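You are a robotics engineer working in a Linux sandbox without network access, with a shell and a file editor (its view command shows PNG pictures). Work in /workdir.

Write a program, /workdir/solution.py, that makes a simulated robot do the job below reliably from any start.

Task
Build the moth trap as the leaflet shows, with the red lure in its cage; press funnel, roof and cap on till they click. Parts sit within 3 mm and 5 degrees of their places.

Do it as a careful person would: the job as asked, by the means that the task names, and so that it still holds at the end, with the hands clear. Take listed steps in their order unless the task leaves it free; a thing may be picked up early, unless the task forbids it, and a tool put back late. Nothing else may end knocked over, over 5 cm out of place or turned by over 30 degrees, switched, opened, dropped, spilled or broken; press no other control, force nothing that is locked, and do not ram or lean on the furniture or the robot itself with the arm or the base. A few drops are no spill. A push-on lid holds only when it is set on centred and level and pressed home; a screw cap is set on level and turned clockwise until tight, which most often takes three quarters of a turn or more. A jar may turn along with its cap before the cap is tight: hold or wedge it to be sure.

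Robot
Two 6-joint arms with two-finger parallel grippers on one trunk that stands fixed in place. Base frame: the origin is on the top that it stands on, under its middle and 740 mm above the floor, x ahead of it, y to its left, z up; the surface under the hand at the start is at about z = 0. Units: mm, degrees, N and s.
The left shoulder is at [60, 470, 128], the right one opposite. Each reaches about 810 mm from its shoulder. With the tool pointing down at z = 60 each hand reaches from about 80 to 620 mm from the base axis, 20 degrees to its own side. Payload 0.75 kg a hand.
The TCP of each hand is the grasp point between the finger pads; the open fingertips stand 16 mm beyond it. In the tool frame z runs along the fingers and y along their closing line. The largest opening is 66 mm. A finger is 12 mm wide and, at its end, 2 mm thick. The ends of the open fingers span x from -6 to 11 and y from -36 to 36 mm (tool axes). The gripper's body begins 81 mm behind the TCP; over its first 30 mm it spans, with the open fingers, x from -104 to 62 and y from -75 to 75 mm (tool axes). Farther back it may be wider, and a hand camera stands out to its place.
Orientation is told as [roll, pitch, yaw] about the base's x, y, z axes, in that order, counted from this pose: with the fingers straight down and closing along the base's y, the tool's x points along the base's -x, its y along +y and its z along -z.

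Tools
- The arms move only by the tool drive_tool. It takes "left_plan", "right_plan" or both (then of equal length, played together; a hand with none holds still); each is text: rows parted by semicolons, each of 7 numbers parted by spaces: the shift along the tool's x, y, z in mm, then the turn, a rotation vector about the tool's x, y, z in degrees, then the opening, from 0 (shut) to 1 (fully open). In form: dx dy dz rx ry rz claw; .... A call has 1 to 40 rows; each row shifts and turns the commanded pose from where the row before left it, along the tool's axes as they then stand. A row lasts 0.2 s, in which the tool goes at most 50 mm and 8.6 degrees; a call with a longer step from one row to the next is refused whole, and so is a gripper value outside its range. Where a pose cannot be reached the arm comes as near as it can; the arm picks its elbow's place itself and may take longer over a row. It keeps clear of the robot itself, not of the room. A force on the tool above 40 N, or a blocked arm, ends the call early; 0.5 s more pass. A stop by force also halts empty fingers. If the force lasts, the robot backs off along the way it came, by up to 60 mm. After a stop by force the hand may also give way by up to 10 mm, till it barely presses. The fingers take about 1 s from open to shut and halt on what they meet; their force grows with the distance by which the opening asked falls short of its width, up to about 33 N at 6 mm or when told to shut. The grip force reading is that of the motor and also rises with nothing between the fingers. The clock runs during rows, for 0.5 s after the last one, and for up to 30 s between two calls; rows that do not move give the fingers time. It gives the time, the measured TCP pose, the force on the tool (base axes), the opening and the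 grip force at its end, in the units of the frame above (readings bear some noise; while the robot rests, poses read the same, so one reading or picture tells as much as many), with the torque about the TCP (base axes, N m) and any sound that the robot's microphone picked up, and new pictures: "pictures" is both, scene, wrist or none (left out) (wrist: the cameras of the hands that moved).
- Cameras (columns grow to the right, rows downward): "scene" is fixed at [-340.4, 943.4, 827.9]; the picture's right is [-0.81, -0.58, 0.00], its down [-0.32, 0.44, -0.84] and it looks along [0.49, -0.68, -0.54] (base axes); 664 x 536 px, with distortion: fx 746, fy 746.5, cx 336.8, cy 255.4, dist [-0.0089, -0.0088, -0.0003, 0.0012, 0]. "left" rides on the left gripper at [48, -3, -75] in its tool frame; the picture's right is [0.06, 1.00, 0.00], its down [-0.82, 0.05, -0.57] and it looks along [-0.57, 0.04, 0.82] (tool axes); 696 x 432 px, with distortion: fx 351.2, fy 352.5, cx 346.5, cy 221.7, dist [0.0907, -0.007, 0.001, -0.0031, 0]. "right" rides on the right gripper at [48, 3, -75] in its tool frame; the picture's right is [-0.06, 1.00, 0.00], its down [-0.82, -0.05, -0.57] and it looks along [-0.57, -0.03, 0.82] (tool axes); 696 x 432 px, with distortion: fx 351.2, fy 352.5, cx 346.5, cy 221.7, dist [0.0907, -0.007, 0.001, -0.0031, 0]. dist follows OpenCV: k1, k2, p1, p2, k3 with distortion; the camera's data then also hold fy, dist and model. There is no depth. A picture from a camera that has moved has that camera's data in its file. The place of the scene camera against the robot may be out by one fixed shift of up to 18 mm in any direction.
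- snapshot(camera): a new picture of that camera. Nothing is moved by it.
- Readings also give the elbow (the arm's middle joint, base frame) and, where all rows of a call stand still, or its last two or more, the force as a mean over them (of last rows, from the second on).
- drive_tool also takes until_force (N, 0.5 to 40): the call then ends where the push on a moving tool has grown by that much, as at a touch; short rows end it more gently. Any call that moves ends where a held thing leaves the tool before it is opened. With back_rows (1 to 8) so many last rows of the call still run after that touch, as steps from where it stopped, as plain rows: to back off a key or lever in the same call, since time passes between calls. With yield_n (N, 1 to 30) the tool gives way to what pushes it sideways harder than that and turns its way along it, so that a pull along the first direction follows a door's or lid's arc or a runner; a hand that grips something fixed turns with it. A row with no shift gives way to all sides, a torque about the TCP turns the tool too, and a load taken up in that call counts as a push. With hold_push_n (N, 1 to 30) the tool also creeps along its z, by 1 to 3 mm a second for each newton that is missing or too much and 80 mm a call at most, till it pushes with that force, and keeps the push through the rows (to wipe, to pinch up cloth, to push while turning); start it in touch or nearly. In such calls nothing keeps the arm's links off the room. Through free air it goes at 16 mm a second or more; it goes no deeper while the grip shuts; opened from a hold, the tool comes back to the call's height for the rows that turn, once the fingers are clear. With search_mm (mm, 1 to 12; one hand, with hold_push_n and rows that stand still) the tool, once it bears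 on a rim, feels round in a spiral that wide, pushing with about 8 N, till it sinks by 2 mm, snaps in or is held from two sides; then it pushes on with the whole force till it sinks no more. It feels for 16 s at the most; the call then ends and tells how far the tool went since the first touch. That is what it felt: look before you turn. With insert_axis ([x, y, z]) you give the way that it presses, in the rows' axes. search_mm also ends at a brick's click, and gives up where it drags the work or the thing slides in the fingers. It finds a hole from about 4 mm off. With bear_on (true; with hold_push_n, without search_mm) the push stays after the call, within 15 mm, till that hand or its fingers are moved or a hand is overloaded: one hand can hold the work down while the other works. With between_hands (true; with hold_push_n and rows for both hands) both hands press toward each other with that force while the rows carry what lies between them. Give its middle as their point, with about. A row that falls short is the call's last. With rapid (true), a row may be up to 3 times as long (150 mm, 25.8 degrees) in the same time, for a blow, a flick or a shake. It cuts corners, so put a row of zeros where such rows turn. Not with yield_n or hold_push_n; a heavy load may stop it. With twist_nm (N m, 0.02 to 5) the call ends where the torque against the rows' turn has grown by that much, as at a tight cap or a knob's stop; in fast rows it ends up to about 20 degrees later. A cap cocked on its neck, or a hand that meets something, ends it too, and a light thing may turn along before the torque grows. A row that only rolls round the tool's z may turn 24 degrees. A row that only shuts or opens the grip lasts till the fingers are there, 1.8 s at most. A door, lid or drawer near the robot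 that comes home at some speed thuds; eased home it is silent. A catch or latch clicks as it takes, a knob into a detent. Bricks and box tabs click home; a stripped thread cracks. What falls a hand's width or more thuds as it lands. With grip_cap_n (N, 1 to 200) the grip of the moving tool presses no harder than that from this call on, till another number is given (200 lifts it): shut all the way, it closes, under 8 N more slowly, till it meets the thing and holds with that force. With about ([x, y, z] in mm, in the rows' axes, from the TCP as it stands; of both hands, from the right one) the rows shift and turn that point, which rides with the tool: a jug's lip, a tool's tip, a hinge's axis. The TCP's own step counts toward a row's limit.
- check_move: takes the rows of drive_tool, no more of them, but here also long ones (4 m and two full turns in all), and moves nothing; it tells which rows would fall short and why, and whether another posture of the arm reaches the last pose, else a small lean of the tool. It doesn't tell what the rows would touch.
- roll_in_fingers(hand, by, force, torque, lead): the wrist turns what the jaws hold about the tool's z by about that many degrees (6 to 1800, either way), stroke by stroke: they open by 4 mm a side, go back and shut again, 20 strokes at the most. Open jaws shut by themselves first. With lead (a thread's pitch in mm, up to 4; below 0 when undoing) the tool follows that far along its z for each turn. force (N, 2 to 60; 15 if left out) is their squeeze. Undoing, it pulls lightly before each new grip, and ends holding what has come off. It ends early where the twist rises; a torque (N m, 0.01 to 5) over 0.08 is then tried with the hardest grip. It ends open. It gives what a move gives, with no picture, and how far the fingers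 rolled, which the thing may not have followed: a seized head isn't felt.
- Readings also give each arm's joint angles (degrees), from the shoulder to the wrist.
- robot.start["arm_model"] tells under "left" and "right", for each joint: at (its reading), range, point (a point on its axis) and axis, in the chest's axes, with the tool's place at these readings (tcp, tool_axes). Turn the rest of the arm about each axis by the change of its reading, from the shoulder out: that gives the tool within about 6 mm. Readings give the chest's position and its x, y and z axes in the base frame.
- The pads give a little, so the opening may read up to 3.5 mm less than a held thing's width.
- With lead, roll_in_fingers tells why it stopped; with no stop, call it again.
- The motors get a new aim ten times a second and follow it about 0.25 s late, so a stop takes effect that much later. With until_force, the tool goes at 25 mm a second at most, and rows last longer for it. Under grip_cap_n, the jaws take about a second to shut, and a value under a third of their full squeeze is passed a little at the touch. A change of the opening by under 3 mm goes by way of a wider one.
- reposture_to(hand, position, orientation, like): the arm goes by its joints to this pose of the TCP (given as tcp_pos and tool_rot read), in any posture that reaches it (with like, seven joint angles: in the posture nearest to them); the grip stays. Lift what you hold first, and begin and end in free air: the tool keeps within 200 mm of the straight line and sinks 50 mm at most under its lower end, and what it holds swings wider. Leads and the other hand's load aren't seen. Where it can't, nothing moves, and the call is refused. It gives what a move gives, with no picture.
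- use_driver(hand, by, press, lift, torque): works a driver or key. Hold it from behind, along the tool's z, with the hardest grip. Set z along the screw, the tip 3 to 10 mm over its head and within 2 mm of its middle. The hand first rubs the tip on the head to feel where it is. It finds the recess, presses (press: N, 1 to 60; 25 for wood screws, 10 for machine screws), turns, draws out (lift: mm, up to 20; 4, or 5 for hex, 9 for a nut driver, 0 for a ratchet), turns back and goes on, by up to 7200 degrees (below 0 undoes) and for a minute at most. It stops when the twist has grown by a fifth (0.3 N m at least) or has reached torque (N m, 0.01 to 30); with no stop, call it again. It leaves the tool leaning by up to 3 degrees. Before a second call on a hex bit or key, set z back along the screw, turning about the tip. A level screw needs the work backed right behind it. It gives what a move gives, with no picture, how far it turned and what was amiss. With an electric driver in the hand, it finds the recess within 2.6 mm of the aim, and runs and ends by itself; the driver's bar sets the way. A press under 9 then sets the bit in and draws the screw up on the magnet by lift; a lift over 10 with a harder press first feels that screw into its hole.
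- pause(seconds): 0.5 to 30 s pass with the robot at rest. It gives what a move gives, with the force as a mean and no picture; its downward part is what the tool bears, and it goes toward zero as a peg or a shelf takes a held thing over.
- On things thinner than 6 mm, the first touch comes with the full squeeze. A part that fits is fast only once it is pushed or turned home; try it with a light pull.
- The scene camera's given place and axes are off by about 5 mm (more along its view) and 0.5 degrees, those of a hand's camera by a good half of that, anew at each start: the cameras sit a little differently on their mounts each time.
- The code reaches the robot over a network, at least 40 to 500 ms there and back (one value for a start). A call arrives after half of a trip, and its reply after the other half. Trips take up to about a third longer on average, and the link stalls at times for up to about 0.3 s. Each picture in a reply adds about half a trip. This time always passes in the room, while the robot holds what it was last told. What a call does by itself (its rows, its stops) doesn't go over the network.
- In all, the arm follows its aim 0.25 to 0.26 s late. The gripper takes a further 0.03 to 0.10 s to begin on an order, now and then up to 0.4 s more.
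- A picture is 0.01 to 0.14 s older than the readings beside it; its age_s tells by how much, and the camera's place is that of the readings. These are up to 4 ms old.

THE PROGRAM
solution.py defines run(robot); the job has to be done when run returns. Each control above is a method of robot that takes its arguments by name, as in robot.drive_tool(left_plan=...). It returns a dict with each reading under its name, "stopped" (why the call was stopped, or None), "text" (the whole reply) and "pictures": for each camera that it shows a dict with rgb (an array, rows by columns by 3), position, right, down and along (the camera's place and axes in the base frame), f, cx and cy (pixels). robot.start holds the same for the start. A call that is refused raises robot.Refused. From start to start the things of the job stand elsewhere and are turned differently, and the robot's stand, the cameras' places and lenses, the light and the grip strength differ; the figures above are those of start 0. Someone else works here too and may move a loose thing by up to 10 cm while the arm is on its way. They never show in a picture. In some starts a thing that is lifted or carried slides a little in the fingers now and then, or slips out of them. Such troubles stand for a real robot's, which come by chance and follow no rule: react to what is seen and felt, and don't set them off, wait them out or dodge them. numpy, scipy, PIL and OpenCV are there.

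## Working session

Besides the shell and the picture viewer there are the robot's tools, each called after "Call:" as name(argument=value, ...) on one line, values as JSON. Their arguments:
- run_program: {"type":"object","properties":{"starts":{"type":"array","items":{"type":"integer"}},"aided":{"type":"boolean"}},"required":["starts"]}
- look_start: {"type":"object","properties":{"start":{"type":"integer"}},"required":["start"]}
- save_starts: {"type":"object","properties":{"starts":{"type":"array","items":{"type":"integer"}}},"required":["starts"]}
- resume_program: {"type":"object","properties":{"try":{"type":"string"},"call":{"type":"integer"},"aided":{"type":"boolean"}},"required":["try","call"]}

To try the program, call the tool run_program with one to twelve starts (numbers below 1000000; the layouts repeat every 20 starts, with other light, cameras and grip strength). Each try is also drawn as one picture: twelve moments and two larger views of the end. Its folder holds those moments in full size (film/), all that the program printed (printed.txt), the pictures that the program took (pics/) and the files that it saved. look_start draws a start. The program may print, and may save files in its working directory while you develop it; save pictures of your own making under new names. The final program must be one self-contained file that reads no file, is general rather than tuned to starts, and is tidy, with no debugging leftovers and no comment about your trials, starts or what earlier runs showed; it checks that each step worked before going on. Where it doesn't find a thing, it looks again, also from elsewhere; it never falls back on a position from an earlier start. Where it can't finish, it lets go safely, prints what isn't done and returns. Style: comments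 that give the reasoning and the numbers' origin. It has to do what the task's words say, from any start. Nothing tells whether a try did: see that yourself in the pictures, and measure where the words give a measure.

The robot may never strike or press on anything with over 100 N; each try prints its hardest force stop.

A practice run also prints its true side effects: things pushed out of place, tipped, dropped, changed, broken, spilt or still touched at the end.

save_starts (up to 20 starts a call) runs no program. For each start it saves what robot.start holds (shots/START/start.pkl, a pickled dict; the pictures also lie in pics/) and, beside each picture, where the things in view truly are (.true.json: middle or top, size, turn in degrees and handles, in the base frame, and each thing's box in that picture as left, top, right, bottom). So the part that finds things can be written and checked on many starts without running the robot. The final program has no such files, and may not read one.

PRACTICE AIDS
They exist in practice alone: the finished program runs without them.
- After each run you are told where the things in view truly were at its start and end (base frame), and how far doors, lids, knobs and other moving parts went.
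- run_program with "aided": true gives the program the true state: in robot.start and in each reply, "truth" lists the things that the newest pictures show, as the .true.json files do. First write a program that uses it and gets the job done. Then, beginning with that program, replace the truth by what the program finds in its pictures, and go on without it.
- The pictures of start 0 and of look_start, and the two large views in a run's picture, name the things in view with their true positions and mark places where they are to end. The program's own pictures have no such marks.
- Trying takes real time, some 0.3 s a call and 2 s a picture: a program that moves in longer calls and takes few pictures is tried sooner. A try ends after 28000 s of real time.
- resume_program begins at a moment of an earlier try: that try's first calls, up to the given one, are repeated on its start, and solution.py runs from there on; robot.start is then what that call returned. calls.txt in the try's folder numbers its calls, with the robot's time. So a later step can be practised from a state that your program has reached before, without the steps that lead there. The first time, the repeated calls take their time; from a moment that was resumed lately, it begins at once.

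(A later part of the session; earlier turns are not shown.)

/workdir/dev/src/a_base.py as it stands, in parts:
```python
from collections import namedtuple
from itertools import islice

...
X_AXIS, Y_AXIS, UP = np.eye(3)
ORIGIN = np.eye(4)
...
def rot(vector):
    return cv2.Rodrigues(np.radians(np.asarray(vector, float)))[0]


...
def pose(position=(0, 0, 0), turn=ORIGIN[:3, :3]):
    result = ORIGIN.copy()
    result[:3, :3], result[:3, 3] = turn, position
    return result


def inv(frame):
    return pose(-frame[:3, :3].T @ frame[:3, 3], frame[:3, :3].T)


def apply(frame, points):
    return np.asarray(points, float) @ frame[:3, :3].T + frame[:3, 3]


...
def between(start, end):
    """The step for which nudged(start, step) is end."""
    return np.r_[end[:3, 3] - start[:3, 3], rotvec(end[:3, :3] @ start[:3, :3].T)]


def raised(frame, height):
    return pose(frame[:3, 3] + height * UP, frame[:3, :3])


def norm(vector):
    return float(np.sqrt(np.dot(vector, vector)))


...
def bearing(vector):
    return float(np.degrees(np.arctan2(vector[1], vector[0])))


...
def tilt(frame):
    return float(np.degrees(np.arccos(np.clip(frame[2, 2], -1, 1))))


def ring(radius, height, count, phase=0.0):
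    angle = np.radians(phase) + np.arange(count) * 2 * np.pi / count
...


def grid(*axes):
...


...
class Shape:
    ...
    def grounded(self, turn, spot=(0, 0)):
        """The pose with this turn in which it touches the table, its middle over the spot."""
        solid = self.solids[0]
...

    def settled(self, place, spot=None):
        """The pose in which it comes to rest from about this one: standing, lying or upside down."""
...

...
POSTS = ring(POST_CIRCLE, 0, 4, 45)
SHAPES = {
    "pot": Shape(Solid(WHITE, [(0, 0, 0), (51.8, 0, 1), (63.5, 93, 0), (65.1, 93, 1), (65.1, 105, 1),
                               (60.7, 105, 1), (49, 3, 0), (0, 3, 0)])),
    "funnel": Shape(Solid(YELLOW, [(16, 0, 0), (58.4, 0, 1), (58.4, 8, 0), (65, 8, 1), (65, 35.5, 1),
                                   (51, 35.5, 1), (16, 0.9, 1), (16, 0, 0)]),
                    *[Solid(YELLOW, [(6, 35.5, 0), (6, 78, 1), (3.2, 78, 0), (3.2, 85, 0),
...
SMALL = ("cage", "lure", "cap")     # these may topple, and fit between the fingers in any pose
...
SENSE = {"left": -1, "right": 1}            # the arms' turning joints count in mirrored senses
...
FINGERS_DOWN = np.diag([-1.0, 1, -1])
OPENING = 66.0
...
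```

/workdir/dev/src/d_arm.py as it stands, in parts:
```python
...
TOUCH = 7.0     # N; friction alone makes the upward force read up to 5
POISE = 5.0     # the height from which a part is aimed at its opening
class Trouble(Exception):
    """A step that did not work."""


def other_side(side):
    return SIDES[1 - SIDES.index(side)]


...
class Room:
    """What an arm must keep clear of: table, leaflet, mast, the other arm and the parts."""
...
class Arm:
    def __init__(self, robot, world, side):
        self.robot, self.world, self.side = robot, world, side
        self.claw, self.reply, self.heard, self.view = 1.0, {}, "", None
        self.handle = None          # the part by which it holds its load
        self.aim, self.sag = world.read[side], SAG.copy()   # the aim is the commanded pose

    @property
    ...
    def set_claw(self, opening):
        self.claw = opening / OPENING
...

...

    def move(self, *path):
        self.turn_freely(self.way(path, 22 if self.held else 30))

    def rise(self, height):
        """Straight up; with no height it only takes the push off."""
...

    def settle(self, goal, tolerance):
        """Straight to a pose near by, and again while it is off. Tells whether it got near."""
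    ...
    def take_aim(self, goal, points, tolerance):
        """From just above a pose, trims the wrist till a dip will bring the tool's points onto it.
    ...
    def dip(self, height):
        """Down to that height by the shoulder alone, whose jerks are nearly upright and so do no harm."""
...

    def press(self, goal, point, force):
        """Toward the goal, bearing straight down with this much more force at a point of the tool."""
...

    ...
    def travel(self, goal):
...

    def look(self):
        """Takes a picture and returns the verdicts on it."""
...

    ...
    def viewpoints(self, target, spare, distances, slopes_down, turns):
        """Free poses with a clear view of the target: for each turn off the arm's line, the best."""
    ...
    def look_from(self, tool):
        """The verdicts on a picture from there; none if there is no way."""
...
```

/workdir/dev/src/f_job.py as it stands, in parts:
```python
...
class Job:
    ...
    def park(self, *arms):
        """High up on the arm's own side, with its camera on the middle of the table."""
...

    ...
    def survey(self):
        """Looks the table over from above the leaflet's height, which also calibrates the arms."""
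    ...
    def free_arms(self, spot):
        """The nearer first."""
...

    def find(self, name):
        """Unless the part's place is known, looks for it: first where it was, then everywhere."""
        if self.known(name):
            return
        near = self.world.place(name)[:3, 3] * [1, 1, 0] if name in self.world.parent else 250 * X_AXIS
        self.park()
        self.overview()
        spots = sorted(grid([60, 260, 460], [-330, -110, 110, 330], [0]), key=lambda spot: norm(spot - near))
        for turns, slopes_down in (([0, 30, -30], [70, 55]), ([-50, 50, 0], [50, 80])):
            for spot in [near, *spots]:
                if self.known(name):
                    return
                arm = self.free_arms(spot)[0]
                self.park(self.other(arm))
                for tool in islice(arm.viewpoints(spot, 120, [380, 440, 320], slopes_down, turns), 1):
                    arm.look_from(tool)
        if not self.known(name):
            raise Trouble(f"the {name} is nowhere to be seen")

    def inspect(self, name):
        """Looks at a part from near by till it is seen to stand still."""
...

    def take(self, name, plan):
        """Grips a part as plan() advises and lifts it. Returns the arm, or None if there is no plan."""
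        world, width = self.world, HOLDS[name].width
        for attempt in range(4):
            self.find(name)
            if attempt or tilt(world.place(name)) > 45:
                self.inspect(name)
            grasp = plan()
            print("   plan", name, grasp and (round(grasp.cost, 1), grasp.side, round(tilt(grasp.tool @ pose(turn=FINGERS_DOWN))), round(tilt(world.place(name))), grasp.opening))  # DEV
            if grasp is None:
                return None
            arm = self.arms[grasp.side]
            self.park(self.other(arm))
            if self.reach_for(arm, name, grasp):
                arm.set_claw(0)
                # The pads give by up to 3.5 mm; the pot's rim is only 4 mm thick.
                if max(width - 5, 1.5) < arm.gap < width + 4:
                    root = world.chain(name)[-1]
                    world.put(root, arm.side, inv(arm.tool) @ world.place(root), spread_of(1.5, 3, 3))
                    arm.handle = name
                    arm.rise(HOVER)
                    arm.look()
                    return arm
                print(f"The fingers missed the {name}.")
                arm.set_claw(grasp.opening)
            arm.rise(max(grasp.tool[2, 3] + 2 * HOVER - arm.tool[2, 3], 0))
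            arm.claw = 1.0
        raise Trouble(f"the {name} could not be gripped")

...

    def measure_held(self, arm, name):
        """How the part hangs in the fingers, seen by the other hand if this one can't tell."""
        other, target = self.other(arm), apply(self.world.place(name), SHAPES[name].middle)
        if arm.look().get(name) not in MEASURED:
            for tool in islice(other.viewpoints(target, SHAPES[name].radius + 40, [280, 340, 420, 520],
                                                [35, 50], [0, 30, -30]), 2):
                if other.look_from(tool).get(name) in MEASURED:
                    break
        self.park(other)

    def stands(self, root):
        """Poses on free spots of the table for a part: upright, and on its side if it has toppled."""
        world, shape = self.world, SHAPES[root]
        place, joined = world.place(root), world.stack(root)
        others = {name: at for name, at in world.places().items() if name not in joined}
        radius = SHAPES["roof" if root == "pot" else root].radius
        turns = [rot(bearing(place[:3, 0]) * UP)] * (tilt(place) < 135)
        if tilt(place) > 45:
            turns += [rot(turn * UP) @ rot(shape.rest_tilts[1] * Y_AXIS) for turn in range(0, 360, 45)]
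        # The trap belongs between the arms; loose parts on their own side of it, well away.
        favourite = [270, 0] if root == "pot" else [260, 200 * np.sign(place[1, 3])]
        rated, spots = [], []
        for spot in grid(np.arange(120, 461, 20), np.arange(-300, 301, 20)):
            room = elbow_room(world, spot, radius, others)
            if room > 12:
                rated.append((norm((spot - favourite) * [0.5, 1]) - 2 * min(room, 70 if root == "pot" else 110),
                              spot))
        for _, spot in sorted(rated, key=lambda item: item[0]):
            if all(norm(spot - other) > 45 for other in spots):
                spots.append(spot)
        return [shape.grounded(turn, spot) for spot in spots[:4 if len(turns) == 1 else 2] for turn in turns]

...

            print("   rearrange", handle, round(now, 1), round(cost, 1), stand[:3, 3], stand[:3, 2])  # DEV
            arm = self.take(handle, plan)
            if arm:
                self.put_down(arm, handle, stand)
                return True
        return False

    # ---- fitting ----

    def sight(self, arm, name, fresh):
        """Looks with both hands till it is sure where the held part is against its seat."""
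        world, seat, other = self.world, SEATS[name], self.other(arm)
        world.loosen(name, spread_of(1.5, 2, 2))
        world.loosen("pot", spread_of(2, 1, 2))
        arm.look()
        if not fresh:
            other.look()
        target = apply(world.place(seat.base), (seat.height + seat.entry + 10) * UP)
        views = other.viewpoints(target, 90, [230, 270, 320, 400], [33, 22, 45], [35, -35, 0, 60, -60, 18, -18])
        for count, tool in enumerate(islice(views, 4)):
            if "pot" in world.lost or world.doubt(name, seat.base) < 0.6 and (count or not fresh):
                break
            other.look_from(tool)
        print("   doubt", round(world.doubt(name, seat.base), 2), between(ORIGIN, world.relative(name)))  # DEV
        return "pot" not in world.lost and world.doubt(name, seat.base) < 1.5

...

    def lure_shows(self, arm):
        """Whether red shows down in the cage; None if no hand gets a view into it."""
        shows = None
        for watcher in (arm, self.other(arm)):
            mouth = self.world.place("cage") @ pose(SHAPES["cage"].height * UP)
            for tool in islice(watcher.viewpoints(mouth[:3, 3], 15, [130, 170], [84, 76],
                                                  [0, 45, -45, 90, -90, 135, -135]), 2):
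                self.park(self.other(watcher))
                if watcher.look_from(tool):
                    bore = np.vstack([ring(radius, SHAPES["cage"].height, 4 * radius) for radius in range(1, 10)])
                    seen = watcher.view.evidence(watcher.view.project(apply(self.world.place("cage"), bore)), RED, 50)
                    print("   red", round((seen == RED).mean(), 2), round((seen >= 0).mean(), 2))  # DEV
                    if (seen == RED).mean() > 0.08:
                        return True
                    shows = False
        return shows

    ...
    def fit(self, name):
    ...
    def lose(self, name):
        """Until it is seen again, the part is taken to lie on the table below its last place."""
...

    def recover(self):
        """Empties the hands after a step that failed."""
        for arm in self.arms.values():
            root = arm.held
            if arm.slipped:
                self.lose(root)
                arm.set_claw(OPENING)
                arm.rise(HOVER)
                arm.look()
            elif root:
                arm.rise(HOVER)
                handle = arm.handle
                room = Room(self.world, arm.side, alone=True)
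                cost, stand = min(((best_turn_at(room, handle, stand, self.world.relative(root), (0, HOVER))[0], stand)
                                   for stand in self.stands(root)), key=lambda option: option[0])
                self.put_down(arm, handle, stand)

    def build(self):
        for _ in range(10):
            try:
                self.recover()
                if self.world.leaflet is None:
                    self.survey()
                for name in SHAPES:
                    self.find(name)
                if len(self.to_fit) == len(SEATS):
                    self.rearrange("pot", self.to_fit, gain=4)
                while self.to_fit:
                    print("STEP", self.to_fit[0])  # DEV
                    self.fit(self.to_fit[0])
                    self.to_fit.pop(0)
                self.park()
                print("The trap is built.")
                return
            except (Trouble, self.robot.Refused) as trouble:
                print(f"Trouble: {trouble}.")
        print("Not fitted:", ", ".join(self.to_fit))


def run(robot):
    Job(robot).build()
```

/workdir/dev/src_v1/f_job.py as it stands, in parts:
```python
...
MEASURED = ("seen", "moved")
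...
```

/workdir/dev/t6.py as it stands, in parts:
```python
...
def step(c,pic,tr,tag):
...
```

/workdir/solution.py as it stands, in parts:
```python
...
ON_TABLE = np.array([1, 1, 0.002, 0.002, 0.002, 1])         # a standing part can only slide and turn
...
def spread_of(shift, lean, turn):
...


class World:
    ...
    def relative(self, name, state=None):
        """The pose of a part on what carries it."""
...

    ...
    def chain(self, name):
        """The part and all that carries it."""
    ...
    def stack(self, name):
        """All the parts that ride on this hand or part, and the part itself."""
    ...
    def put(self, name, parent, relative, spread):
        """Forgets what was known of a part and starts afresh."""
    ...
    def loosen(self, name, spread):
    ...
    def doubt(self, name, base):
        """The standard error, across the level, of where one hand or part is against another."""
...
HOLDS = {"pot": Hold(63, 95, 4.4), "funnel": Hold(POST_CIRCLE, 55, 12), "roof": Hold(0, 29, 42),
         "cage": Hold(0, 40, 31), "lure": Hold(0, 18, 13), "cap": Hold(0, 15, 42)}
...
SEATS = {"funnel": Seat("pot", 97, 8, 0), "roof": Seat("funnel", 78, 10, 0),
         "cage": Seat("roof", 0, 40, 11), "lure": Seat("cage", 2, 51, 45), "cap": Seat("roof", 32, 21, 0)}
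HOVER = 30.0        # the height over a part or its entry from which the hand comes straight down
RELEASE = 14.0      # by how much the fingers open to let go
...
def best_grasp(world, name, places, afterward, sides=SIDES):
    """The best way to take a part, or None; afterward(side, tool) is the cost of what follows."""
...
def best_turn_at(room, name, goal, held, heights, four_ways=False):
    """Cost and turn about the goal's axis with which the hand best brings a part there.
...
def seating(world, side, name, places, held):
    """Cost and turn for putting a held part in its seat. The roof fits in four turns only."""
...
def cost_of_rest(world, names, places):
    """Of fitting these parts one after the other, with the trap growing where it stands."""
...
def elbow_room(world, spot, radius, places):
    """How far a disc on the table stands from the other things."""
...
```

```bash
cd /workdir; export OMP_NUM_THREADS=1; python - <<'EOF'
p='dev/src/f_job.py';s=open(p).read()

# ---- taking
a=s.index("    def take(self, name, plan):");b=s.index("    def measure_held(self, arm, name):")
s=s[:a]+'''    def carrier(self, name):
        """What comes along when this part is lifted: the whole trap if it is fitted, else itself."""
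        return name if name in self.to_fit else "pot"

    def take(self, name, plan):
        """Grips a part as plan() advises and lifts it. Returns the arm, or None if there is no plan."""
        world, width, root = self.world, HOLDS[name].width, self.carrier(name)
        for attempt in range(4):
            self.find(name)
            if attempt or tilt(world.place(name)) > 45:
                self.inspect(name)
            grasp = plan()
            print("   plan", name, grasp and (round(grasp.cost, 1), grasp.side, round(tilt(grasp.tool @ pose(turn=FINGERS_DOWN))), round(tilt(world.place(name))), grasp.opening))  # DEV
            if grasp is None:
                return None
            arm = self.arms[grasp.side]
            self.park(self.other(arm))
            if self.reach_for(arm, name, grasp):
                arm.set_claw(0)
                # The pads give by up to 3.5 mm; the pot's rim is only 4 mm thick.
                if max(width - 5, 1.5) < arm.gap < width + 4:
                    world.put(root, arm.side, inv(arm.tool) @ world.place(root), spread_of(1.5, 3, 3))
                    arm.handle = name
                    arm.rise(HOVER)
                    arm.look()
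                    return arm
                print(f"The fingers missed the {name}.")
                arm.set_claw(grasp.opening)
            arm.rise(grasp.tool[2, 3] + 2 * HOVER - arm.tool[2, 3])
            arm.claw = 1.0
        raise Trouble(f"the {name} could not be gripped")

    def reach_for(self, arm, name, grasp):
        """Brings the open fingers round a part, looking on the way whether it is still there."""
        hold = inv(self.world.place(name)) @ grasp.tool

        def goal(height=0):
            return raised(self.world.place(name) @ hold, height)

        arm.claw = 1.0
        arm.travel(goal(2 * HOVER))
        self.world.loosen(self.carrier(name), spread_of(1.5, 1, 1))
        if arm.look().get(name) != "seen" or norm(between(goal(), grasp.tool)) > 10:
            return False
        arm.claw = grasp.opening / OPENING
        arm.settle(goal(HOVER), 2)
        if arm.look().get(name) not in ("seen", "there"):
            return False
        if not arm.settle(goal(3), 2) or arm.look().get(name) in ("moved", "gone"):
            return False
        near = arm.settle(goal(), 1.2)
        if near and name == "roof" and arm.push < TOUCH:
            arm.dip(goal(-3)[2, 3])     # its boss is low, so the fingertips go on till they touch
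        print("   grip", near, between(goal(), arm.tool), arm.push)  # DEV
        return near

    def let_go(self, arm, parent, relative, spread):
        """Takes the push off, opens the fingers a little and draws the hand up."""
        arm.rise(0)
        self.world.put(arm.held, parent, relative, spread)
        arm.set_claw(min(arm.gap + RELEASE, OPENING))
        arm.rise(2 * HOVER)
        arm.set_claw(OPENING)

    def put_down(self, arm, stands):
        """Sets what the hand holds on the table, in the first of these poses that it can reach."""
        world, root = self.world, arm.held
        self.measure_held(arm, arm.handle)
        room = Room(world, arm.side, alone=True)
        for stand in stands:
            cost, turn = best_turn_at(room, arm.handle, stand, world.relative(root), (0, HOVER))
            if cost < 15:
                break
        else:
            raise Trouble(f"there is no place to put the {root} down")

        def goal(height):
            return raised(stand @ pose(turn=rot(turn * UP)) @ inv(world.relative(root)), height)

        arm.travel(goal(HOVER))
        world.loosen(root, spread_of(1.5, 2, 2))
        arm.look()
        arm.settle(goal(POISE), 2)
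        for depth in (3, 6, 9, 12):     # till the table stops it
            arm.dip(goal(-depth)[2, 3])
            if arm.push > TOUCH or arm.tool[2, 3] > goal(5 - depth)[2, 3]:
                break
        print("   put", depth, between(goal(0), arm.tool), arm.push)  # DEV
        self.let_go(arm, None, SHAPES[root].settled(world.place(root)), spread_of(4, 1, 4) * ON_TABLE)
        arm.look()

'''+s[b:]

a=s.index("    def stands(self, root):");b=s.index("    # ---- fitting ----")
s=s[:a]+'''    def stands(self, root, side):
        """Poses on free spots of the table, the best first: upright, and on its side if it has toppled."""
        world, shape = self.world, SHAPES[root]
        place, joined = world.place(root), world.stack(root)
        others = {name: at for name, at in world.places().items() if name not in joined}
        radius = SHAPES["roof" if root == "pot" else root].radius
        turns = [rot(bearing(place[:3, 0]) * UP)] * (tilt(place) < 135)
        if tilt(place) > 45:
            turns += [rot(turn * UP) @ rot(shape.rest_tilts[1] * Y_AXIS) for turn in range(0, 360, 45)]
        # The trap belongs between the arms; loose parts on the given side of it, well away.
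        favourite, ample = ([270, 0], 70) if root == "pot" else ([260, -200 * SENSE[side]], 110)
        rated, spots = [], []
        for spot in grid(np.arange(120, 461, 20), np.arange(-340, 341, 20)):
            room = elbow_room(world, spot, radius, others)
            if room > 12:
                rated.append((norm((spot - favourite) * [0.5, 1]) - 2 * min(room, ample), spot))
        for _, spot in sorted(rated, key=lambda item: item[0]):
            if all(norm(spot - other) > 45 for other in spots):
                spots.append(spot)
                yield from (shape.grounded(turn, spot) for turn in turns)

    def rearrange(self, root, to_fit, gain=0):
        """Carries a loose part, or the trap, to where these parts are easier to fit by at least gain.

        Tells whether it did.
        """
        world = self.world
        joined, places = world.stack(root), world.places()
        now, options = cost_of_rest(world, to_fit, places), []
        if now < gain + 2:
            return False
        stands = self.stands(root, self.free_arms(places[root][:3, 3])[0].side)
        for stand in islice(stands, 4 if tilt(places[root]) < 45 else 18):
            after = {part: stand @ inv(places[root]) @ places[part] for part in joined}
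            options.append((cost_of_rest(world, to_fit, {**places, **after}), stand))
        # The trap is carried by its topmost part that is fast.
        handle = [part for part in SHAPES if part == root
                  or part in joined and part not in (*SMALL, *self.to_fit)][-1]
        for cost, stand in sorted(options, key=lambda option: option[0]):
            if cost >= now - gain:
                break

            def plan():
                places = world.places()
                rest = {part: place for part, place in places.items() if part not in joined}
                return best_grasp(world, handle, places, lambda side, tool: best_turn_at(
                    Room(world, side, rest, alone=True), handle, stand, inv(tool) @ places[root], (0, HOVER))[0])

            print("   rearrange", handle, round(now, 1), round(cost, 1), stand[:3, 3], stand[:3, 2])  # DEV
            arm = self.take(handle, plan)
            if arm:
                self.put_down(arm, chain([stand], self.stands(root, arm.side)))
                return True
        return False

'''+s[b:]

a=s.index("    def sight(self, arm, name, fresh):");b=s.index("    def lure_shows(self, arm):")
s=s[:a]+'''    def sight(self, arm, name, slack):
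        """Looks with both hands till it is sure where the held part is against its seat.

        Since the last look, part and trap may have shifted by about slack.
        """
        world, seat, other = self.world, SEATS[name], self.other(arm)
        world.loosen(name, spread_of(slack, slack, slack))
        world.loosen("pot", spread_of(slack, slack, slack))
        arm.look()
        watching = other.watches == name and other.look().get(name) in MEASURED
        target = apply(world.place(seat.base), (seat.height + seat.entry + 10) * UP)
        views = other.viewpoints(target, 90, [230, 270, 320, 400], [33, 22, 45], [35, -35, 0, 60, -60, 18, -18])
        for tool in islice(views, 4):
            if "pot" in world.lost or watching and world.doubt(name, seat.base) < 0.6:
                break
            watching = other.look_from(tool).get(name) in MEASURED
            other.watches = name
        print("   doubt", round(world.doubt(name, seat.base), 2), between(ORIGIN, world.relative(name)))  # DEV
        return "pot" not in world.lost and world.doubt(name, seat.base) < 1.5

    def line_up(self, arm, name):
        """Holds the part over its seat. Returns the seat's pose on its base, and the hand's goal."""
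        world, seat = self.world, SEATS[name]
        for _ in range(4):
            self.find("pot")
            turn = seating(world, arm.side, name, world.places(), world.relative(name))[1]
            if turn is None:
                raise Trouble(f"the {name} can't be brought to its seat as it is held")
            home = pose(seat.height * UP, rot(turn * UP))

            def goal(height=0):
                return raised(world.place(seat.base) @ home @ inv(world.relative(name)), height)

            before = goal()
            if norm(between(arm.tool, goal(seat.entry + HOVER))) > 25:
                self.park(self.other(arm))
            arm.travel(goal(seat.entry + HOVER))
            if self.sight(arm, name, 1.5) and norm(between(before, goal())) < 15:
                return home, goal
            print("   again", between(before, goal()))  # DEV
        raise Trouble(f"the {name} could not be lined up with its seat")

    def enter(self, arm, name, goal):
        """Dips the part into its opening. Where it meets the rim, it looks again and tries beside that."""
        seat = SEATS[name]
        for offset in np.vstack([np.zeros((2, 3)), ring(1.1, 0, 5)[[0, 2, 4, 1, 3]]]):
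            before = goal()
            arm.settle(goal(seat.entry + POISE), 2)
            if not self.sight(arm, name, 0.6) or norm(between(before, goal())) > 8:
                return False
            feet = apply(self.world.relative(name), POSTS if name == "roof" else np.zeros((1, 3)))
            arm.take_aim(pose(offset) @ goal(seat.entry), feet, 0.35)
            rim = goal(seat.entry)[2, 3]
            for depth in (4.5, 6.5, 8.5):
                arm.dip(rim - depth)
                print("   dip", depth, round(rim - arm.tool[2, 3], 1), between(goal(), arm.tool)[:2], arm.push, arm.heard)  # DEV
                if arm.tool[2, 3] < rim - 3:     # well beyond the error of the rim's height
                    return True
                if arm.push > 2 * TOUCH:
                    break
            arm.rise(rim + POISE - arm.tool[2, 3])
        return False

    def drive_home(self, arm, name, goal):
        """Lowers the part to where it is let go, or presses till it clicks. Tells whether that worked."""
        seat = SEATS[name]
        if seat.release:
            if arm.tool[2, 3] > goal(seat.release + 2)[2, 3]:
                arm.press(goal(seat.release), np.zeros(3), 0)
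            return True
        # The clicks take 5 to 15 N, and the robot stops at 40.
        for force in (0, 5, 10, 15, 20, 25):
            if "snap" in arm.heard or arm.tool[2, 3] < goal(-4)[2, 3] or arm.push > 28:
                break
            arm.press(goal(), self.world.relative(name)[:3, 3], force)
            print("   press", force, between(goal(), arm.tool), arm.reply[arm.side + "_ft_force"], arm.heard)  # DEV
        return "snap" in arm.heard

    def insert(self, arm, name):
        """Puts the held part into its seat and lets go. Returns the seat's pose on its base."""
        seat = SEATS[name]
        for _ in range(3):
            home, goal = self.line_up(arm, name)
            arm.heard = ""
            if self.enter(arm, name, goal) and self.drive_home(arm, name, goal):
                self.let_go(arm, seat.base, home, spread_of(2, 2, 2))
                self.world.loosen("pot", spread_of(2, 1, 2))
                return home
            print(f"The {name} did not go in; trying again.")
            arm.rise(goal(seat.entry + HOVER)[2, 3] - arm.tool[2, 3])
        raise Trouble(f"the {name} does not go into its seat")

'''+s[b:]

a=s.index("    def recover(self):");b=s.index("def run(robot):")
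s=s[:a]+'''    def recover(self):
        """Empties the hands after a step that failed."""
        for arm in self.arms.values():
            if arm.slipped:
                self.lose(arm.held)
                arm.set_claw(OPENING)
                arm.rise(HOVER)
                arm.look()
            elif arm.held:
                arm.rise(HOVER)
                self.put_down(arm, self.stands(arm.held, arm.side))

    def assemble(self):
        self.recover()
        if self.world.leaflet is None:
            self.survey()
        for name in SHAPES:
            self.find(name)
        if len(self.to_fit) == len(SEATS):
            self.rearrange("pot", self.to_fit, gain=4)
        while self.to_fit:
            print("STEP", self.to_fit[0])  # DEV
            self.fit(self.to_fit[0])
            self.to_fit.pop(0)
        self.park()

    def tries(self, step, count):
        """Repeats a step that meets trouble. Tells whether it got through."""
        for _ in range(count):
            try:
                step()
                return True
            except (Trouble, self.robot.Refused) as trouble:
                print(f"Trouble: {trouble}.")
                if isinstance(trouble, Missing):
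                    break
        return False

    def build(self):
        if self.tries(self.assemble, 10):
            print("The trap is built.")
            return
        self.tries(self.recover, 3)
        self.tries(self.park, 2)
        print("Not fitted:", ", ".join(self.to_fit) or "nothing")


'''+s[b:]
s=s.replace('''raise Trouble(f"the {name} is nowhere to be seen")''','''raise Missing(f"the {name} is nowhere to be seen")''')
open(p,'w').write(s)

p='dev/src/d_arm.py';s=open(p).read()
s=s.replace('''    """A step that did not work."""
''','''    """A step that did not work."""


class Missing(Trouble):
    """A part that a full search did not bring up."""
''')
s=s.replace('''        self.handle = None          # the part by which it holds its load
''','''        self.handle = None          # the part by which it holds its load
        self.watches = None         # the part in the other hand that it has come to look at
''')
s=s.replace('''    def move(self, *path):
        self.turn_freely''','''    def move(self, *path):
        self.watches = None
        self.turn_freely''')
open(p,'w').write(s)
p='dev/src/a_base.py';s=open(p).read()
s=s.replace("from itertools import islice","from itertools import chain, islice")
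open(p,'w').write(s)
EOF
grep -n "arm.move(\*arm.route" dev/src/f_job.py; sh dev/mk.sh dev/xdev.py; python -m pyflakes solution.py 2>&1 | head; cd dev; python -c "import sol"; cd ..; python dev/t14.py "range(20)"
```

```text
29:                arm.move(*arm.route(rest) or [])
python3.13: No module named pyflakes
0 [210.  71.] pot l0.0 funnel l0.2 roof r2.0 cage l1.7 lure l2.6 cap l5.4 3.3s
1 [518.  -6.] pot r0.8 funnel l3.0 roof r4.5 cage r5.4 lure r5.2 cap r5.0 2.8s
2 [421.  93.] pot l0.1 funnel l0.2 roof l1.9 cage l6.3 lure l4.6 cap l0.3 2.9s
3 [103. 143.] pot l0.0 funnel l0.2 roof r3.2 cage l0.1 lure l0.3 cap l0.2 1.4s
4 [159. 134.] pot l0.1 funnel l0.1 roof r2.9 cage l1.7 lure l0.4 cap l4.3 2.5s
5 [194. 127.] pot r0.0 funnel l0.4 roof r3.2 cage l0.3 lure NONE cap l3.4 3.5s
6 [349. 143.] pot l0.2 funnel l0.3 roof l6.0 cage l2.9 lure l0.1 cap l0.3 2.2s
7 [345. 126.] pot l0.2 funnel l0.3 roof l4.3 cage l0.1 lure l0.4 cap l6.5 2.8s
8 [157.  47.] pot r0.1 funnel l0.3 roof r0.2 cage r0.6 lure l0.1 cap r5.1 3.0s
9 [405.  82.] pot l0.2 funnel l0.2 roof r4.7 cage l1.8 lure l3.6 cap r5.0 4.1s
10 [193. 132.] pot r0.0 funnel l0.8 roof l1.0 cage r4.0 lure l7.0 cap r5.8 5.4s
11 [204.  45.] pot l0.1 funnel l0.3 roof r0.7 cage r2.6 lure l1.7 cap r0.1 1.7s
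12 [368. 396.] pot l0.1 funnel l0.5 roof l2.7 cage l0.2 lure l0.2 cap l0.2 1.3s
13 [318.  -2.] pot r0.2 funnel l0.3 roof r1.0 cage r1.1 lure r1.0 cap r0.3 1.2s
14 [213.  -8.] pot l0.1 funnel l0.1 roof r0.7 cage l4.9 lure l0.4 cap r0.1 2.1s
15 [190.  51.] pot l0.0 funnel l0.2 roof r1.1 cage l0.9 lure l2.1 cap l0.2 1.3s
16 [408.  75.] pot l0.1 funnel l0.2 roof r4.5 cage l0.9 lure l3.3 cap r5.2 2.7s
17 [149.  60.] pot l0.0 funnel l0.6 roof r3.3 cage r3.5 lure l1.1 cap r1.0 2.9s
18 [286.  30.] pot l0.1 funnel l0.0 roof r1.0 cage l2.6 lure l9.7 cap l1.8 1.8s
19 [327. 105.] pot l0.0 funnel l0.0 roof r3.8 cage r5.1 lure l1.9 cap l0.3 3.5s
```

```bash
cd /workdir; nproc
```

```text
2
```

Call:
run_program(starts=[1,3,5,7,8,9], aided=true)

```text
start 1: the program ran to its end; ended at 527 s after 250 calls; force stops 0; side effects: none; picture: runs/020_start1/film.png
truly, at the start (base frame, mm): trap pot middle [518.0, -6.0, 53.0], turned -81.0 degrees; lure cage middle [225.0, 157.0, 27.0], turned -89.0 degrees; moth lure middle [323.0, 185.0, 11.0], turned -119.0 degrees; trap funnel middle [272.0, 343.0, 44.0], turned -162.0 degrees; trap roof middle [306.0, -197.0, 20.0], turned 4.0 degrees; trap cap middle [389.0, 133.0, 13.0], turned -95.0 degrees; trap leaflet middle [617.0, 421.0, 133.0], turned -90.0 degrees
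truly, at the end (base frame, mm): trap pot middle [225.0, -3.0, 53.0], turned -49.0 degrees; trap funnel middle [225.0, -3.0, 141.0], turned 167.0 degrees; trap roof middle [225.0, -3.0, 195.0], turned -13.0 degrees; trap cap middle [225.0, -3.0, 220.0], turned -114.0 degrees
[c250] The trap is built.

start 3: the program ran to its end; ended at 460 s after 238 calls; force stops 0; side effects: none; picture: runs/020_start3/film.png
truly, at the start (base frame, mm): trap pot middle [103.0, 143.0, 53.0], turned -11.0 degrees; lure cage middle [377.0, 104.0, 27.0], turned 26.0 degrees; moth lure middle [351.0, -56.0, 11.0], turned -100.0 degrees; trap funnel middle [323.0, 359.0, 44.0], turned -77.0 degrees; trap roof middle [393.0, -280.0, 20.0], turned 132.0 degrees; trap cap middle [278.0, 2.0, 13.0], turned -3.0 degrees; trap leaflet middle [598.0, 362.0, 133.0], turned -92.0 degrees
truly, at the end (base frame, mm): trap pot middle [103.0, 141.0, 53.0], turned -11.0 degrees; trap funnel middle [103.0, 141.0, 141.0], turned -114.0 degrees; trap roof middle [103.0, 141.0, 195.0], turned 156.0 degrees; trap cap middle [103.0, 141.0, 220.0], turned -27.0 degrees
[c230] ! c230 t442 None snap, pop left [105.6, 147.7, 227.7] 39.9
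[c238] The trap is built.

start 5: the program ran to its end; ended at 594 s after 291 calls; force stops 0; side effects: none; picture: runs/020_start5/film.png
truly, at the start (base frame, mm): trap pot middle [194.0, 127.0, 53.0], turned 70.0 degrees; lure cage middle [432.0, -29.0, 27.0], turned -79.0 degrees; moth lure middle [314.0, 143.0, 11.0], turned 113.0 degrees; trap funnel middle [259.0, 355.0, 44.0], turned 166.0 degrees; trap roof middle [321.0, -245.0, 20.0], turned 94.0 degrees; trap cap middle [73.0, -84.0, 13.0], turned 130.0 degrees; trap leaflet middle [513.0, 324.0, 133.0], turned -96.0 degrees
truly, at the end (base frame, mm): trap pot middle [263.0, -3.0, 53.0], turned 69.0 degrees; trap funnel middle [263.0, -3.0, 141.0], turned 134.0 degrees; trap roof middle [263.0, -3.0, 195.0], turned 135.0 degrees; trap cap middle [263.0, -3.0, 220.0], turned 76.0 degrees; trap leaflet middle [513.0, 324.0, 133.0], turned -96.0 degrees
[c97] ! c97 t214 stopped in row 16 (right hand): the held thing left the tool thud right [327.4, -210.3, 283.1] 0.1
[c97] Trouble: the roof slipped out of the fingers.
[c195] ! c195 t409 stopped in row 18 (left hand): the held thing left the tool thud left [302.7, 87.5, 282.1] 0.0
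[c195] Trouble: the lure slipped out of the fingers.
[c291] The trap is built.

start 7: the program ran to its end; ended at 467 s after 252 calls; force stops 0; side effects: trap cap is still touched; picture: runs/020_start7/film.png
truly, at the start (base frame, mm): trap pot middle [345.0, 126.0, 53.0], turned 100.0 degrees; lure cage middle [281.0, -82.0, 27.0], turned -41.0 degrees; moth lure middle [173.0, 120.0, 11.0], turned -80.0 degrees; trap funnel middle [376.0, 349.0, 44.0], turned -114.0 degrees; trap roof middle [428.0, -105.0, 20.0], turned -129.0 degrees; trap cap middle [490.0, 113.0, 13.0], turned 178.0 degrees; trap leaflet middle [624.0, 420.0, 133.0], turned -88.0 degrees
truly, at the end (base frame, mm): trap pot middle [343.0, 125.0, 53.0], turned 100.0 degrees; lure cage middle [343.0, 125.0, 202.0], turned -23.0 degrees; trap funnel middle [343.0, 125.0, 141.0], turned -152.0 degrees; trap roof middle [343.0, 125.0, 195.0], turned -152.0 degrees; trap cap middle [489.0, 112.0, 125.0], turned 178.0 degrees; trap leaflet middle [624.0, 420.0, 133.0], turned -88.0 degrees
[c120] The cage did not go in; trying again.
[c143] The cage did not go in; trying again.
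[c190] ! c190 t370 stopped in row 13 (left hand): the held thing left the tool thud left [168.4, 113.8, 277.6] 0.0
[c190] Trouble: the lure slipped out of the fingers.
[c246] Trouble: the left arm finds no clear way.
[c248] Trouble: the left arm finds no clear way.
[c250] Trouble: the left arm finds no clear way.
[c252] Trouble: the left arm finds no clear way.
[c252] Trouble: the left arm can't reach that far.
[c252] Trouble: the left arm can't reach that far.

start 8: the program ran to its end; ended at 718 s after 306 calls; force stops 0; side effects: none; picture: runs/020_start8/film.png
truly, at the start (base frame, mm): trap pot middle [157.0, 47.0, 53.0], turned 106.0 degrees; lure cage middle [111.0, -193.0, 27.0], turned 136.0 degrees; moth lure middle [386.0, 93.0, 11.0], turned -18.0 degrees; trap funnel middle [219.0, 245.0, 44.0], turned -69.0 degrees; trap roof middle [303.0, -225.0, 20.0], turned -103.0 degrees; trap cap middle [286.0, 22.0, 13.0], turned 99.0 degrees; trap leaflet middle [546.0, 188.0, 133.0], turned -86.0 degrees
truly, at the end (base frame, mm): trap pot middle [156.0, 46.0, 53.0], turned 105.0 degrees; trap funnel middle [156.0, 46.0, 141.0], turned -109.0 degrees; trap roof middle [156.0, 46.0, 195.0], turned -109.0 degrees; trap cap middle [156.0, 46.0, 220.0], turned 46.0 degrees
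[c165] The cage did not go in; trying again.
[c166] Trouble: the cage can't be brought to its seat as it is held.
[c306] The trap is built.

start 9: the program ran to its end; ended at 1062 s after 408 calls; force stops 0; side effects: none; picture: runs/020_start9/film.png
truly, at the start (base frame, mm): trap pot middle [405.0, 82.0, 53.0], turned -109.0 degrees; lure cage middle [175.0, -187.0, 27.0], turned 36.0 degrees; moth lure middle [272.0, 33.0, 11.0], turned -96.0 degrees; trap funnel middle [297.0, 339.0, 44.0], turned 2.0 degrees; trap roof middle [466.0, -220.0, 20.0], turned -77.0 degrees; trap cap middle [379.0, -47.0, 13.0], turned 101.0 degrees; trap leaflet middle [609.0, 316.0, 133.0], turned -88.0 degrees
truly, at the end (base frame, mm): trap pot middle [162.0, -48.0, 53.0], turned -141.0 degrees; trap funnel middle [162.0, -48.0, 141.0], turned -48.0 degrees; trap roof middle [162.0, -48.0, 195.0], turned -48.0 degrees; trap cap middle [162.0, -48.0, 220.0], turned 71.0 degrees
[c104] Trouble: the funnel could not be lined up with its seat.
[c169] Trouble: the funnel could not be lined up with its seat.
[c297] The cage did not go in; trying again.
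[c312] The cage did not go in; trying again.
[c408] The trap is built.
```

```bash
cd /workdir; grep -v '^  #' runs/020_start3/log.txt | cut -c1-130
```

```text
STEP funnel
   plan funnel (0.2, 'left', 20, 0, 66.0)
   plan funnel (0.2, 'left', 20, 0, 66.0)
   settle 0 [-0.1  1.1  2.5 -0.1 -0.6  0.2] 0.7
   settle 0 [ 0.9  1.6  2.6  0.1 -0.7  0.3] 1.7
   settle 0 [ 0.8  0.5 -0.2  0.2  0.2 -0.2] -1.0
   grip True [-0.8 -0.5  0.2 -0.2 -0.2  0.2] -1.0
   doubt 0.5 [  22.1  -56.9   60.6  -61.5 -148.8   11.1]
   settle 0 [-1.3  0.3  0.9 -0.3  0.3 -0.2] 0.5
   doubt 0.56 [  22.2  -56.9   60.7  -61.6 -148.6   11.2]
   settle 0 [ 0.9 -0.6 -1.5  0.2  0.1  0.3] 0.3
   aim 6 0.1 -6.7
   dip 4.5 5.3 [ 1.4 -1.7] -0.2 
  ! c54 t111 None snap left [159.2, 168.2, 158.7] 11.1
   press 0 [ 0.1  0.5  0.6  0.  -0.  -0. ] [0.8, -3.5, 0.7] snap
   seated ['seen', 'seen'] [ 0.3 -0.   0.6 -0.   0.   0.4]
STEP roof
   plan roof (np.float64(3.4), 'right', 30, 0, 66.0)
   settle 0 [-1.1 -0.9  0.1 -0.7 -0.  -0.2] 1.4
   settle 1 [-1.1 -0.1 -0.5 -0.  -0.2  0.2] -1.3
   settle 0 [-0.1 -0.4  0.6  0.  -0.1  0.2] 1.4
   grip True [ 0.5  1.1 -0.8  0.1 -0.  -0.2] 5.1
   doubt 0.41 [  17.6   -0.2   34.3   18.7 -148.8   -5.2]
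   settle 3 [-0.7 -0.4 -1.9 -0.4 -0.   0.2] -2.6
   doubt 0.57 [  17.6   -0.2   34.2   18.6 -148.8   -5.1]
   aim 13 0.91 -14.9
   dip 4.5 -1.7 [ 0.7 -1.1] 0.7 
   dip 6.5 2.8 [ 0.6 -0.4] -3.0 
   dip 8.5 2.8 [0.7 0.7] 1.9 
   settle 0 [-0.   0.3  1.9  0.1  0.1 -0.1] 2.6
   doubt 0.6 [  17.6   -0.2   34.2   18.5 -148.8   -5.1]
   aim 0 0.3 -3.9
   dip 4.5 -0.9 [-0.4 -0.6] -1.8 
   dip 6.5 -0.7 [-0.4  0.6] 0.4 
   dip 8.5 3.6 [-0.2  1. ] -1.9 
   press 0 [-0.3  0.1  1.2  0.1  0.2  0. ] [0.8, 4.8, 0.4] 
  ! c120 t239 None snap right [98.4, 141.8, 219.7] 40.5
   press 5 [ 0.1 -0.5 -0.3 -0.2  0.1  0.2] [-0.1, 4.1, 4.5] snap
   seated ['seen', 'seen'] [ 0.  -0.4 -0.1 -0.2 -0.3  0.3]
STEP cage
   plan cage (0.1, 'left', 20, 0, 66.0)
   settle 2 [-1.2  0.9 -0.1 -0.1  0.1  0.1] -1.7
   settle 0 [-0.3 -1.2 -0.6  0.1  0.  -0. ] 1.7
   settle 2 [ 0.7  0.5 -0.5  0.1 -0.1  0.3] 0.6
   grip True [-0.7 -0.5  0.5 -0.1  0.1 -0.3] 0.6
   doubt 0.92 [  21.5    2.5   42.   -58.7 -147.5   16. ]
   settle 0 [-0.4 -1.3 -1.6  0.3  0.6 -0.2] 2.3
   doubt 0.52 [  19.     1.2   42.   -52.8 -149.8   13.3]
   aim 7 0.55 -7.0
   dip 4.5 5.4 [ 1.3 -2.3] 0.4 
   seated ['seen', 'seen'] [ 0.8  0.6  0.5  0.2 -0.4  0. ]
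STEP lure
   plan lure (0.2, 'left', 20, 0, 66.0)
   settle 0 [-0.8 -0.9  2.7 -0.  -0.4 -0.2] 1.6
   settle 0 [-0.4 -0.8  2.1 -0.5 -0.3  0.2] 0.4
   settle 0 [-0.6  0.   0.5 -0.  -0.2 -0.1] -0.3
   grip True [ 0.6 -0.  -0.5  0.   0.2  0.1] -0.3
   doubt 0.4 [   7.8    0.    24.4  -81.1 -139.8   12.5]
   settle 1 [ 0.5 -0.9 -0.2 -0.3  0.2  0.2] -2.0
   doubt 0.58 [   7.9    0.    24.1  -81.4 -140.    11.9]
   aim 6 0.52 -6.2
   dip 4.5 4.4 [ 0.4 -2.1] -0.1 
   red 0.31 1.0
STEP cap
   plan cap (0.2, 'left', 20, 0, 66.0)
   settle 0 [-0.6 -0.9  0.9 -0.  -0.1 -0.1] 1.7
   settle 0 [-0.7 -0.3 -0.   0.2 -0.3 -0.5] 1.7
   settle 0 [ 0.3 -0.5  0.8  0.1  0.   0.2] 1.5
   grip True [-0.3  0.5 -0.8 -0.1 -0.  -0.2] 1.5
   doubt 0.32 [   7.1   -0.1   22.9  -82.1 -140.    12.9]
   settle 0 [ 0.1 -0.1  1.  -0.4  0.3  0.2] 1.1
   doubt 0.28 [   6.7   -0.1   23.4  -82.  -141.3   11.6]
   aim 1 0.28 -1.6
   dip 4.5 5.5 [-0.5 -0.7] 0.4 
   press 0 [-0.1  0.7  1.1 -0.3 -0.  -0. ] [0.3, -4.2, 1.3] 
   press 5 [ 0.1  0.7  0.5 -0.1 -0.  -0. ] [-0.5, 1.1, 3.0] 
   press 10 [ 0.1 -0.1  0.1  0.2  0.   0.4] [-0.7, 2.9, 7.0] 
   press 15 [-0.1  1.5  0.2  0.  -0.1  0.1] [0.8, -5.4, 11.7] 
! c230 t442 None snap, pop left [105.6, 147.7, 227.7] 39.9
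   press 20 [-0.1  0.4 -0.9  0.1  0.2  0.2] [0.0, 1.6, 15.3] snap, pop
   seated ['seen', 'seen'] [ 0.2  0.1 -0.5  0.1 -0.2  0.1]
The trap is built.
  leaflet [599.3 350.5   0. ] -89.33333333333333
  end: 78 pictures, 669 s real, 64 s cpu
```

```bash
cd /workdir; awk '/STEP cage/{f=1} f' runs/020_start7/log.txt | cut -c1-140 | head -150
```

```text
STEP cage
   plan cage (0.2, 'left', 20, 0, 66.0)
  #34 c94 t202 left cage:s(-4,-1,-1)
   settle 2 [ 1.2  0.9 -0.7 -0.1  0.3  0.3] -1.0
  #35 c98 t206 left cage:s(-4,-1,-1)
   settle 0 [-1.7 -0.6 -1.8  0.3 -0.2 -0.4] 1.6
  #36 c100 t208 left cage:s(-4,-1,-1)
   settle 1 [ 0.8 -0.1  0.8 -0.2  0.1  0. ] 0.0
   grip True [-0.8  0.1 -0.8  0.2 -0.1 -0. ] 0.0
  #37 c105 t214 left cage:s(-5,-2,-1)
  #38 c107 t220 left roof:s(-3,-0,0) cage:s(-3,-1,0)
  #39 c109 t227 right roof:s(-3,-0,0) cage:s(-3,-1,1)
   doubt 0.35 [  15.9    0.2   42.7  -98.6 -131.6   16.9]
   settle 0 [ 1.4  1.2  2.8  0.1 -0.2  0.1] 2.3
  #40 c111 t230 left roof:s(-3,-1,0) cage:s(-2,-1,0)
  #41 c112 t230 right roof:s(-3,-1,0) cage:m(-4,3,-0)
  #42 c114 t233 right roof:s(-3,-1,0) cage:t(-4,3,-1)
  #43 c116 t241 right roof:s(-3,-1,0)
  #44 c118 t244 right roof:s(-3,-1,0) cage:s(-3,0,-0)
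  #45 c120 t247 right roof:s(-3,-1,0) cage:s(-3,-1,0)
   doubt 0.64 [  18.2    1.8   42.2 -103.1 -125.6   25.6]
The cage did not go in; trying again.
  #46 c123 t251 left roof:s(-3,-1,0) cage:s(-2,-1,-0)
  #47 c124 t251 right roof:s(-3,-1,0) cage:m(-3,-0,1)
  #48 c126 t255 right roof:s(-3,-1,0) cage:s(-3,0,-0)
  #49 c128 t263 right roof:s(-3,-1,0)
  #50 c130 t267 right roof:s(-3,-1,0)
  #51 c132 t270 right roof:s(-3,-1,0) cage:s(-3,1,0)
   doubt 0.78 [  18.6    2.5   41.6 -106.1 -124.2   27.1]
   settle 0 [-0.3 -0.4 -1.1  0.  -0.2 -0. ] 1.8
  #52 c134 t272 left roof:s(-3,-1,0) cage:m(-3,-0,0)
  #53 c135 t272 right roof:s(-3,-1,0) cage:m(-4,1,0)
  #54 c137 t276 right roof:s(-3,-1,0) cage:m(-4,4,-0)
  #55 c139 t284 right roof:s(-3,-1,0)
  #56 c141 t288 right roof:s(-3,-1,0) cage:s(-3,2,1)
  #57 c143 t291 right roof:s(-3,-1,0) cage:s(-3,2,0)
   doubt 0.76 [  17.2    0.7   41.6 -121.5 -112.4   17.6]
The cage did not go in; trying again.
  #58 c146 t295 left roof:s(-3,-0,0) cage:s(-2,-1,0)
  #59 c147 t295 right roof:s(-3,-1,0) cage:m(-3,-1,1)
  #60 c149 t301 right roof:s(-3,-1,0) cage:s(-3,2,-0)
  #61 c151 t308 right roof:s(-3,-1,0)
  #62 c153 t314 right roof:s(-3,-1,0)
  #63 c155 t319 right roof:s(-3,-1,0) cage:s(-3,1,-0)
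   doubt 0.76 [  18.8    2.8   41.8 -120.5 -113.2   28.5]
   settle 0 [-0.3  0.5  0.3 -0.1 -0.2  0.3] 1.3
  #64 c157 t321 left roof:s(-3,-1,0) cage:m(-2,-1,1)
  #65 c158 t321 right roof:s(-3,-1,0) cage:s(-3,-0,1)
   doubt 0.3 [  16.1    0.3   42.  -122.9 -111.3   22.7]
   settle 0 [-0.7 -0.9 -1.7  0.   0.2 -0.2] -2.5
   aim 10 0.48 -5.7
   dip 4.5 1.6 [ 1.  -1.1] 0.0 
   dip 6.5 5.2 [ 1.6 -1.7] 0.7 
  #66 c176 t343 left roof:s(-3,-1,0)
  #67 c177 t343 right roof:s(-2,-1,0) cage:s(-3,-0,-0)
   seated [None, 'seen'] [-0.3  0.   0.2 -0.5  0.4 -0. ]
STEP lure
   plan lure (np.float64(1.1), 'left', 20, 0, 66.0)
  #68 c180 t355 left lure:s(-4,-0,-0)
   settle 1 [-0.8 -0.9  0.3 -0.2  0.2  0.1] 1.3
  #69 c183 t358 left lure:s(-4,-0,-0)
   settle 0 [-1.3  0.3  0.3  0.2  0.1 -0.3] 1.3
  #70 c185 t360 left lure:s(-4,-0,-0)
   settle 0 [-0.6 -0.5  0.3  0.1  0.2  0.2] -1.5
   grip True [ 0.6  0.5 -0.3 -0.1 -0.2 -0.2] -1.5
  #71 c189 t366 left lure:s(-3,-1,-2)
! c190 t370 stopped in row 13 (left hand): the held thing left the tool thud left [168.4, 113.8, 277.6] 0.0
Trouble: the lure slipped out of the fingers.
  #72 c193 t373 left roof:s(-2,-1,0)
  #73 c195 t378 scene cap:s(-2,-2,-0) lure:m(-3,0,-0)
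STEP lure
   plan lure (0.8, 'left', 20, 0, 66.0)
  #74 c197 t384 left lure:s(-4,0,-0)
   settle 1 [ 1.   1.2 -1.2 -0.2  0.1  0.4] -2.5
  #75 c200 t387 left lure:s(-4,1,-0)
   settle 0 [ 1.   0.7  0.7 -0.1  0.2 -0.3] 1.3
  #76 c202 t389 left lure:s(-4,1,-0)
   settle 0 [ 1.   0.1  0.5 -0.1  0.2  0.2] 0.9
   grip True [-1.  -0.1 -0.5  0.1 -0.2 -0.2] 0.9
  #77 c206 t395 left lure:s(-3,-2,-2)
  #78 c208 t400 left roof:s(-3,-0,0) lure:s(-0,-3,-3)
  #79 c210 t408 right roof:s(-3,-1,0) cage:s(-3,-1,-0) lure:s(-2,-2,0)
   doubt 0.47 [   7.5   -0.2   25.7 -114.5 -113.5   23.1]
   settle 0 [-0.1 -0.6  2.2  0.  -0.6  0.2] 2.0
  #80 c212 t411 left roof:s(-3,-1,0) cage:s(-3,-1,-0) lure:s(-2,-1,-1)
  #81 c213 t411 right roof:s(-2,-1,0) cage:s(-3,-1,-0) lure:s(-2,-1,1)
   doubt 0.36 [   7.7   -0.1   25.2 -114.8 -113.9   23. ]
   aim 12 0.24 -4.0
   dip 4.5 4.9 [ 1.  -1.4] 1.1 
  #82 c231 t432 left roof:s(-3,-0,0) cage:s(-3,-0,-0)
  #83 c232 t432 right roof:s(-3,-1,0) cage:s(-3,-0,-0)
  #84 c235 t444 left roof:s(-2,-0,0) cage:s(-3,-0,-0)
   red 0.34 1.0
STEP cap
   plan cap (np.float64(5.7), 'left', 0, 0, 66.0)
  #85 c237 t450 left cap:s(-2,-1,-0)
   settle 0 [ 0.4  0.9  1.7 -0.2 -0.1  0.1] 1.0
  #86 c239 t452 left cap:s(-2,-1,-0)
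   settle 0 [ 1.3  1.5  2.6  0.1 -0.2  0.1] 0.4
  #87 c241 t454 left cap:s(-2,-1,-0)
   settle 1 [ 0.6  0.3  1.6 -0.1 -0.1  0.1] -0.2
   grip True [-0.6 -0.3 -1.6  0.1  0.1 -0.1] -0.2
  #88 c246 t460 left cap:s(-2,-0,-0)
Trouble: the left arm finds no clear way.
  #89 c248 t462 left cap:s(-3,-0,-1)
Trouble: the left arm finds no clear way.
  #90 c250 t465 left cap:s(-2,-1,-1)
Trouble: the left arm finds no clear way.
  #91 c252 t467 left cap:s(-2,-1,-1)
Trouble: the left arm finds no clear way.
Trouble: the left arm can't reach that far.
Trouble: the left arm can't reach that far.
Trouble: the left arm can't reach that far.
Trouble: the left arm can't reach that far.
Trouble: the left arm can't reach that far.
Trouble: the left arm can't reach that far.
Trouble: the left arm can't reach that far.
Trouble: the left arm can't reach that far.
Not fitted: cap
  leaflet [621.4 415.2   0. ] -87.33333333333333
  end: 92 pictures, 726 s real, 79 s cpu
```

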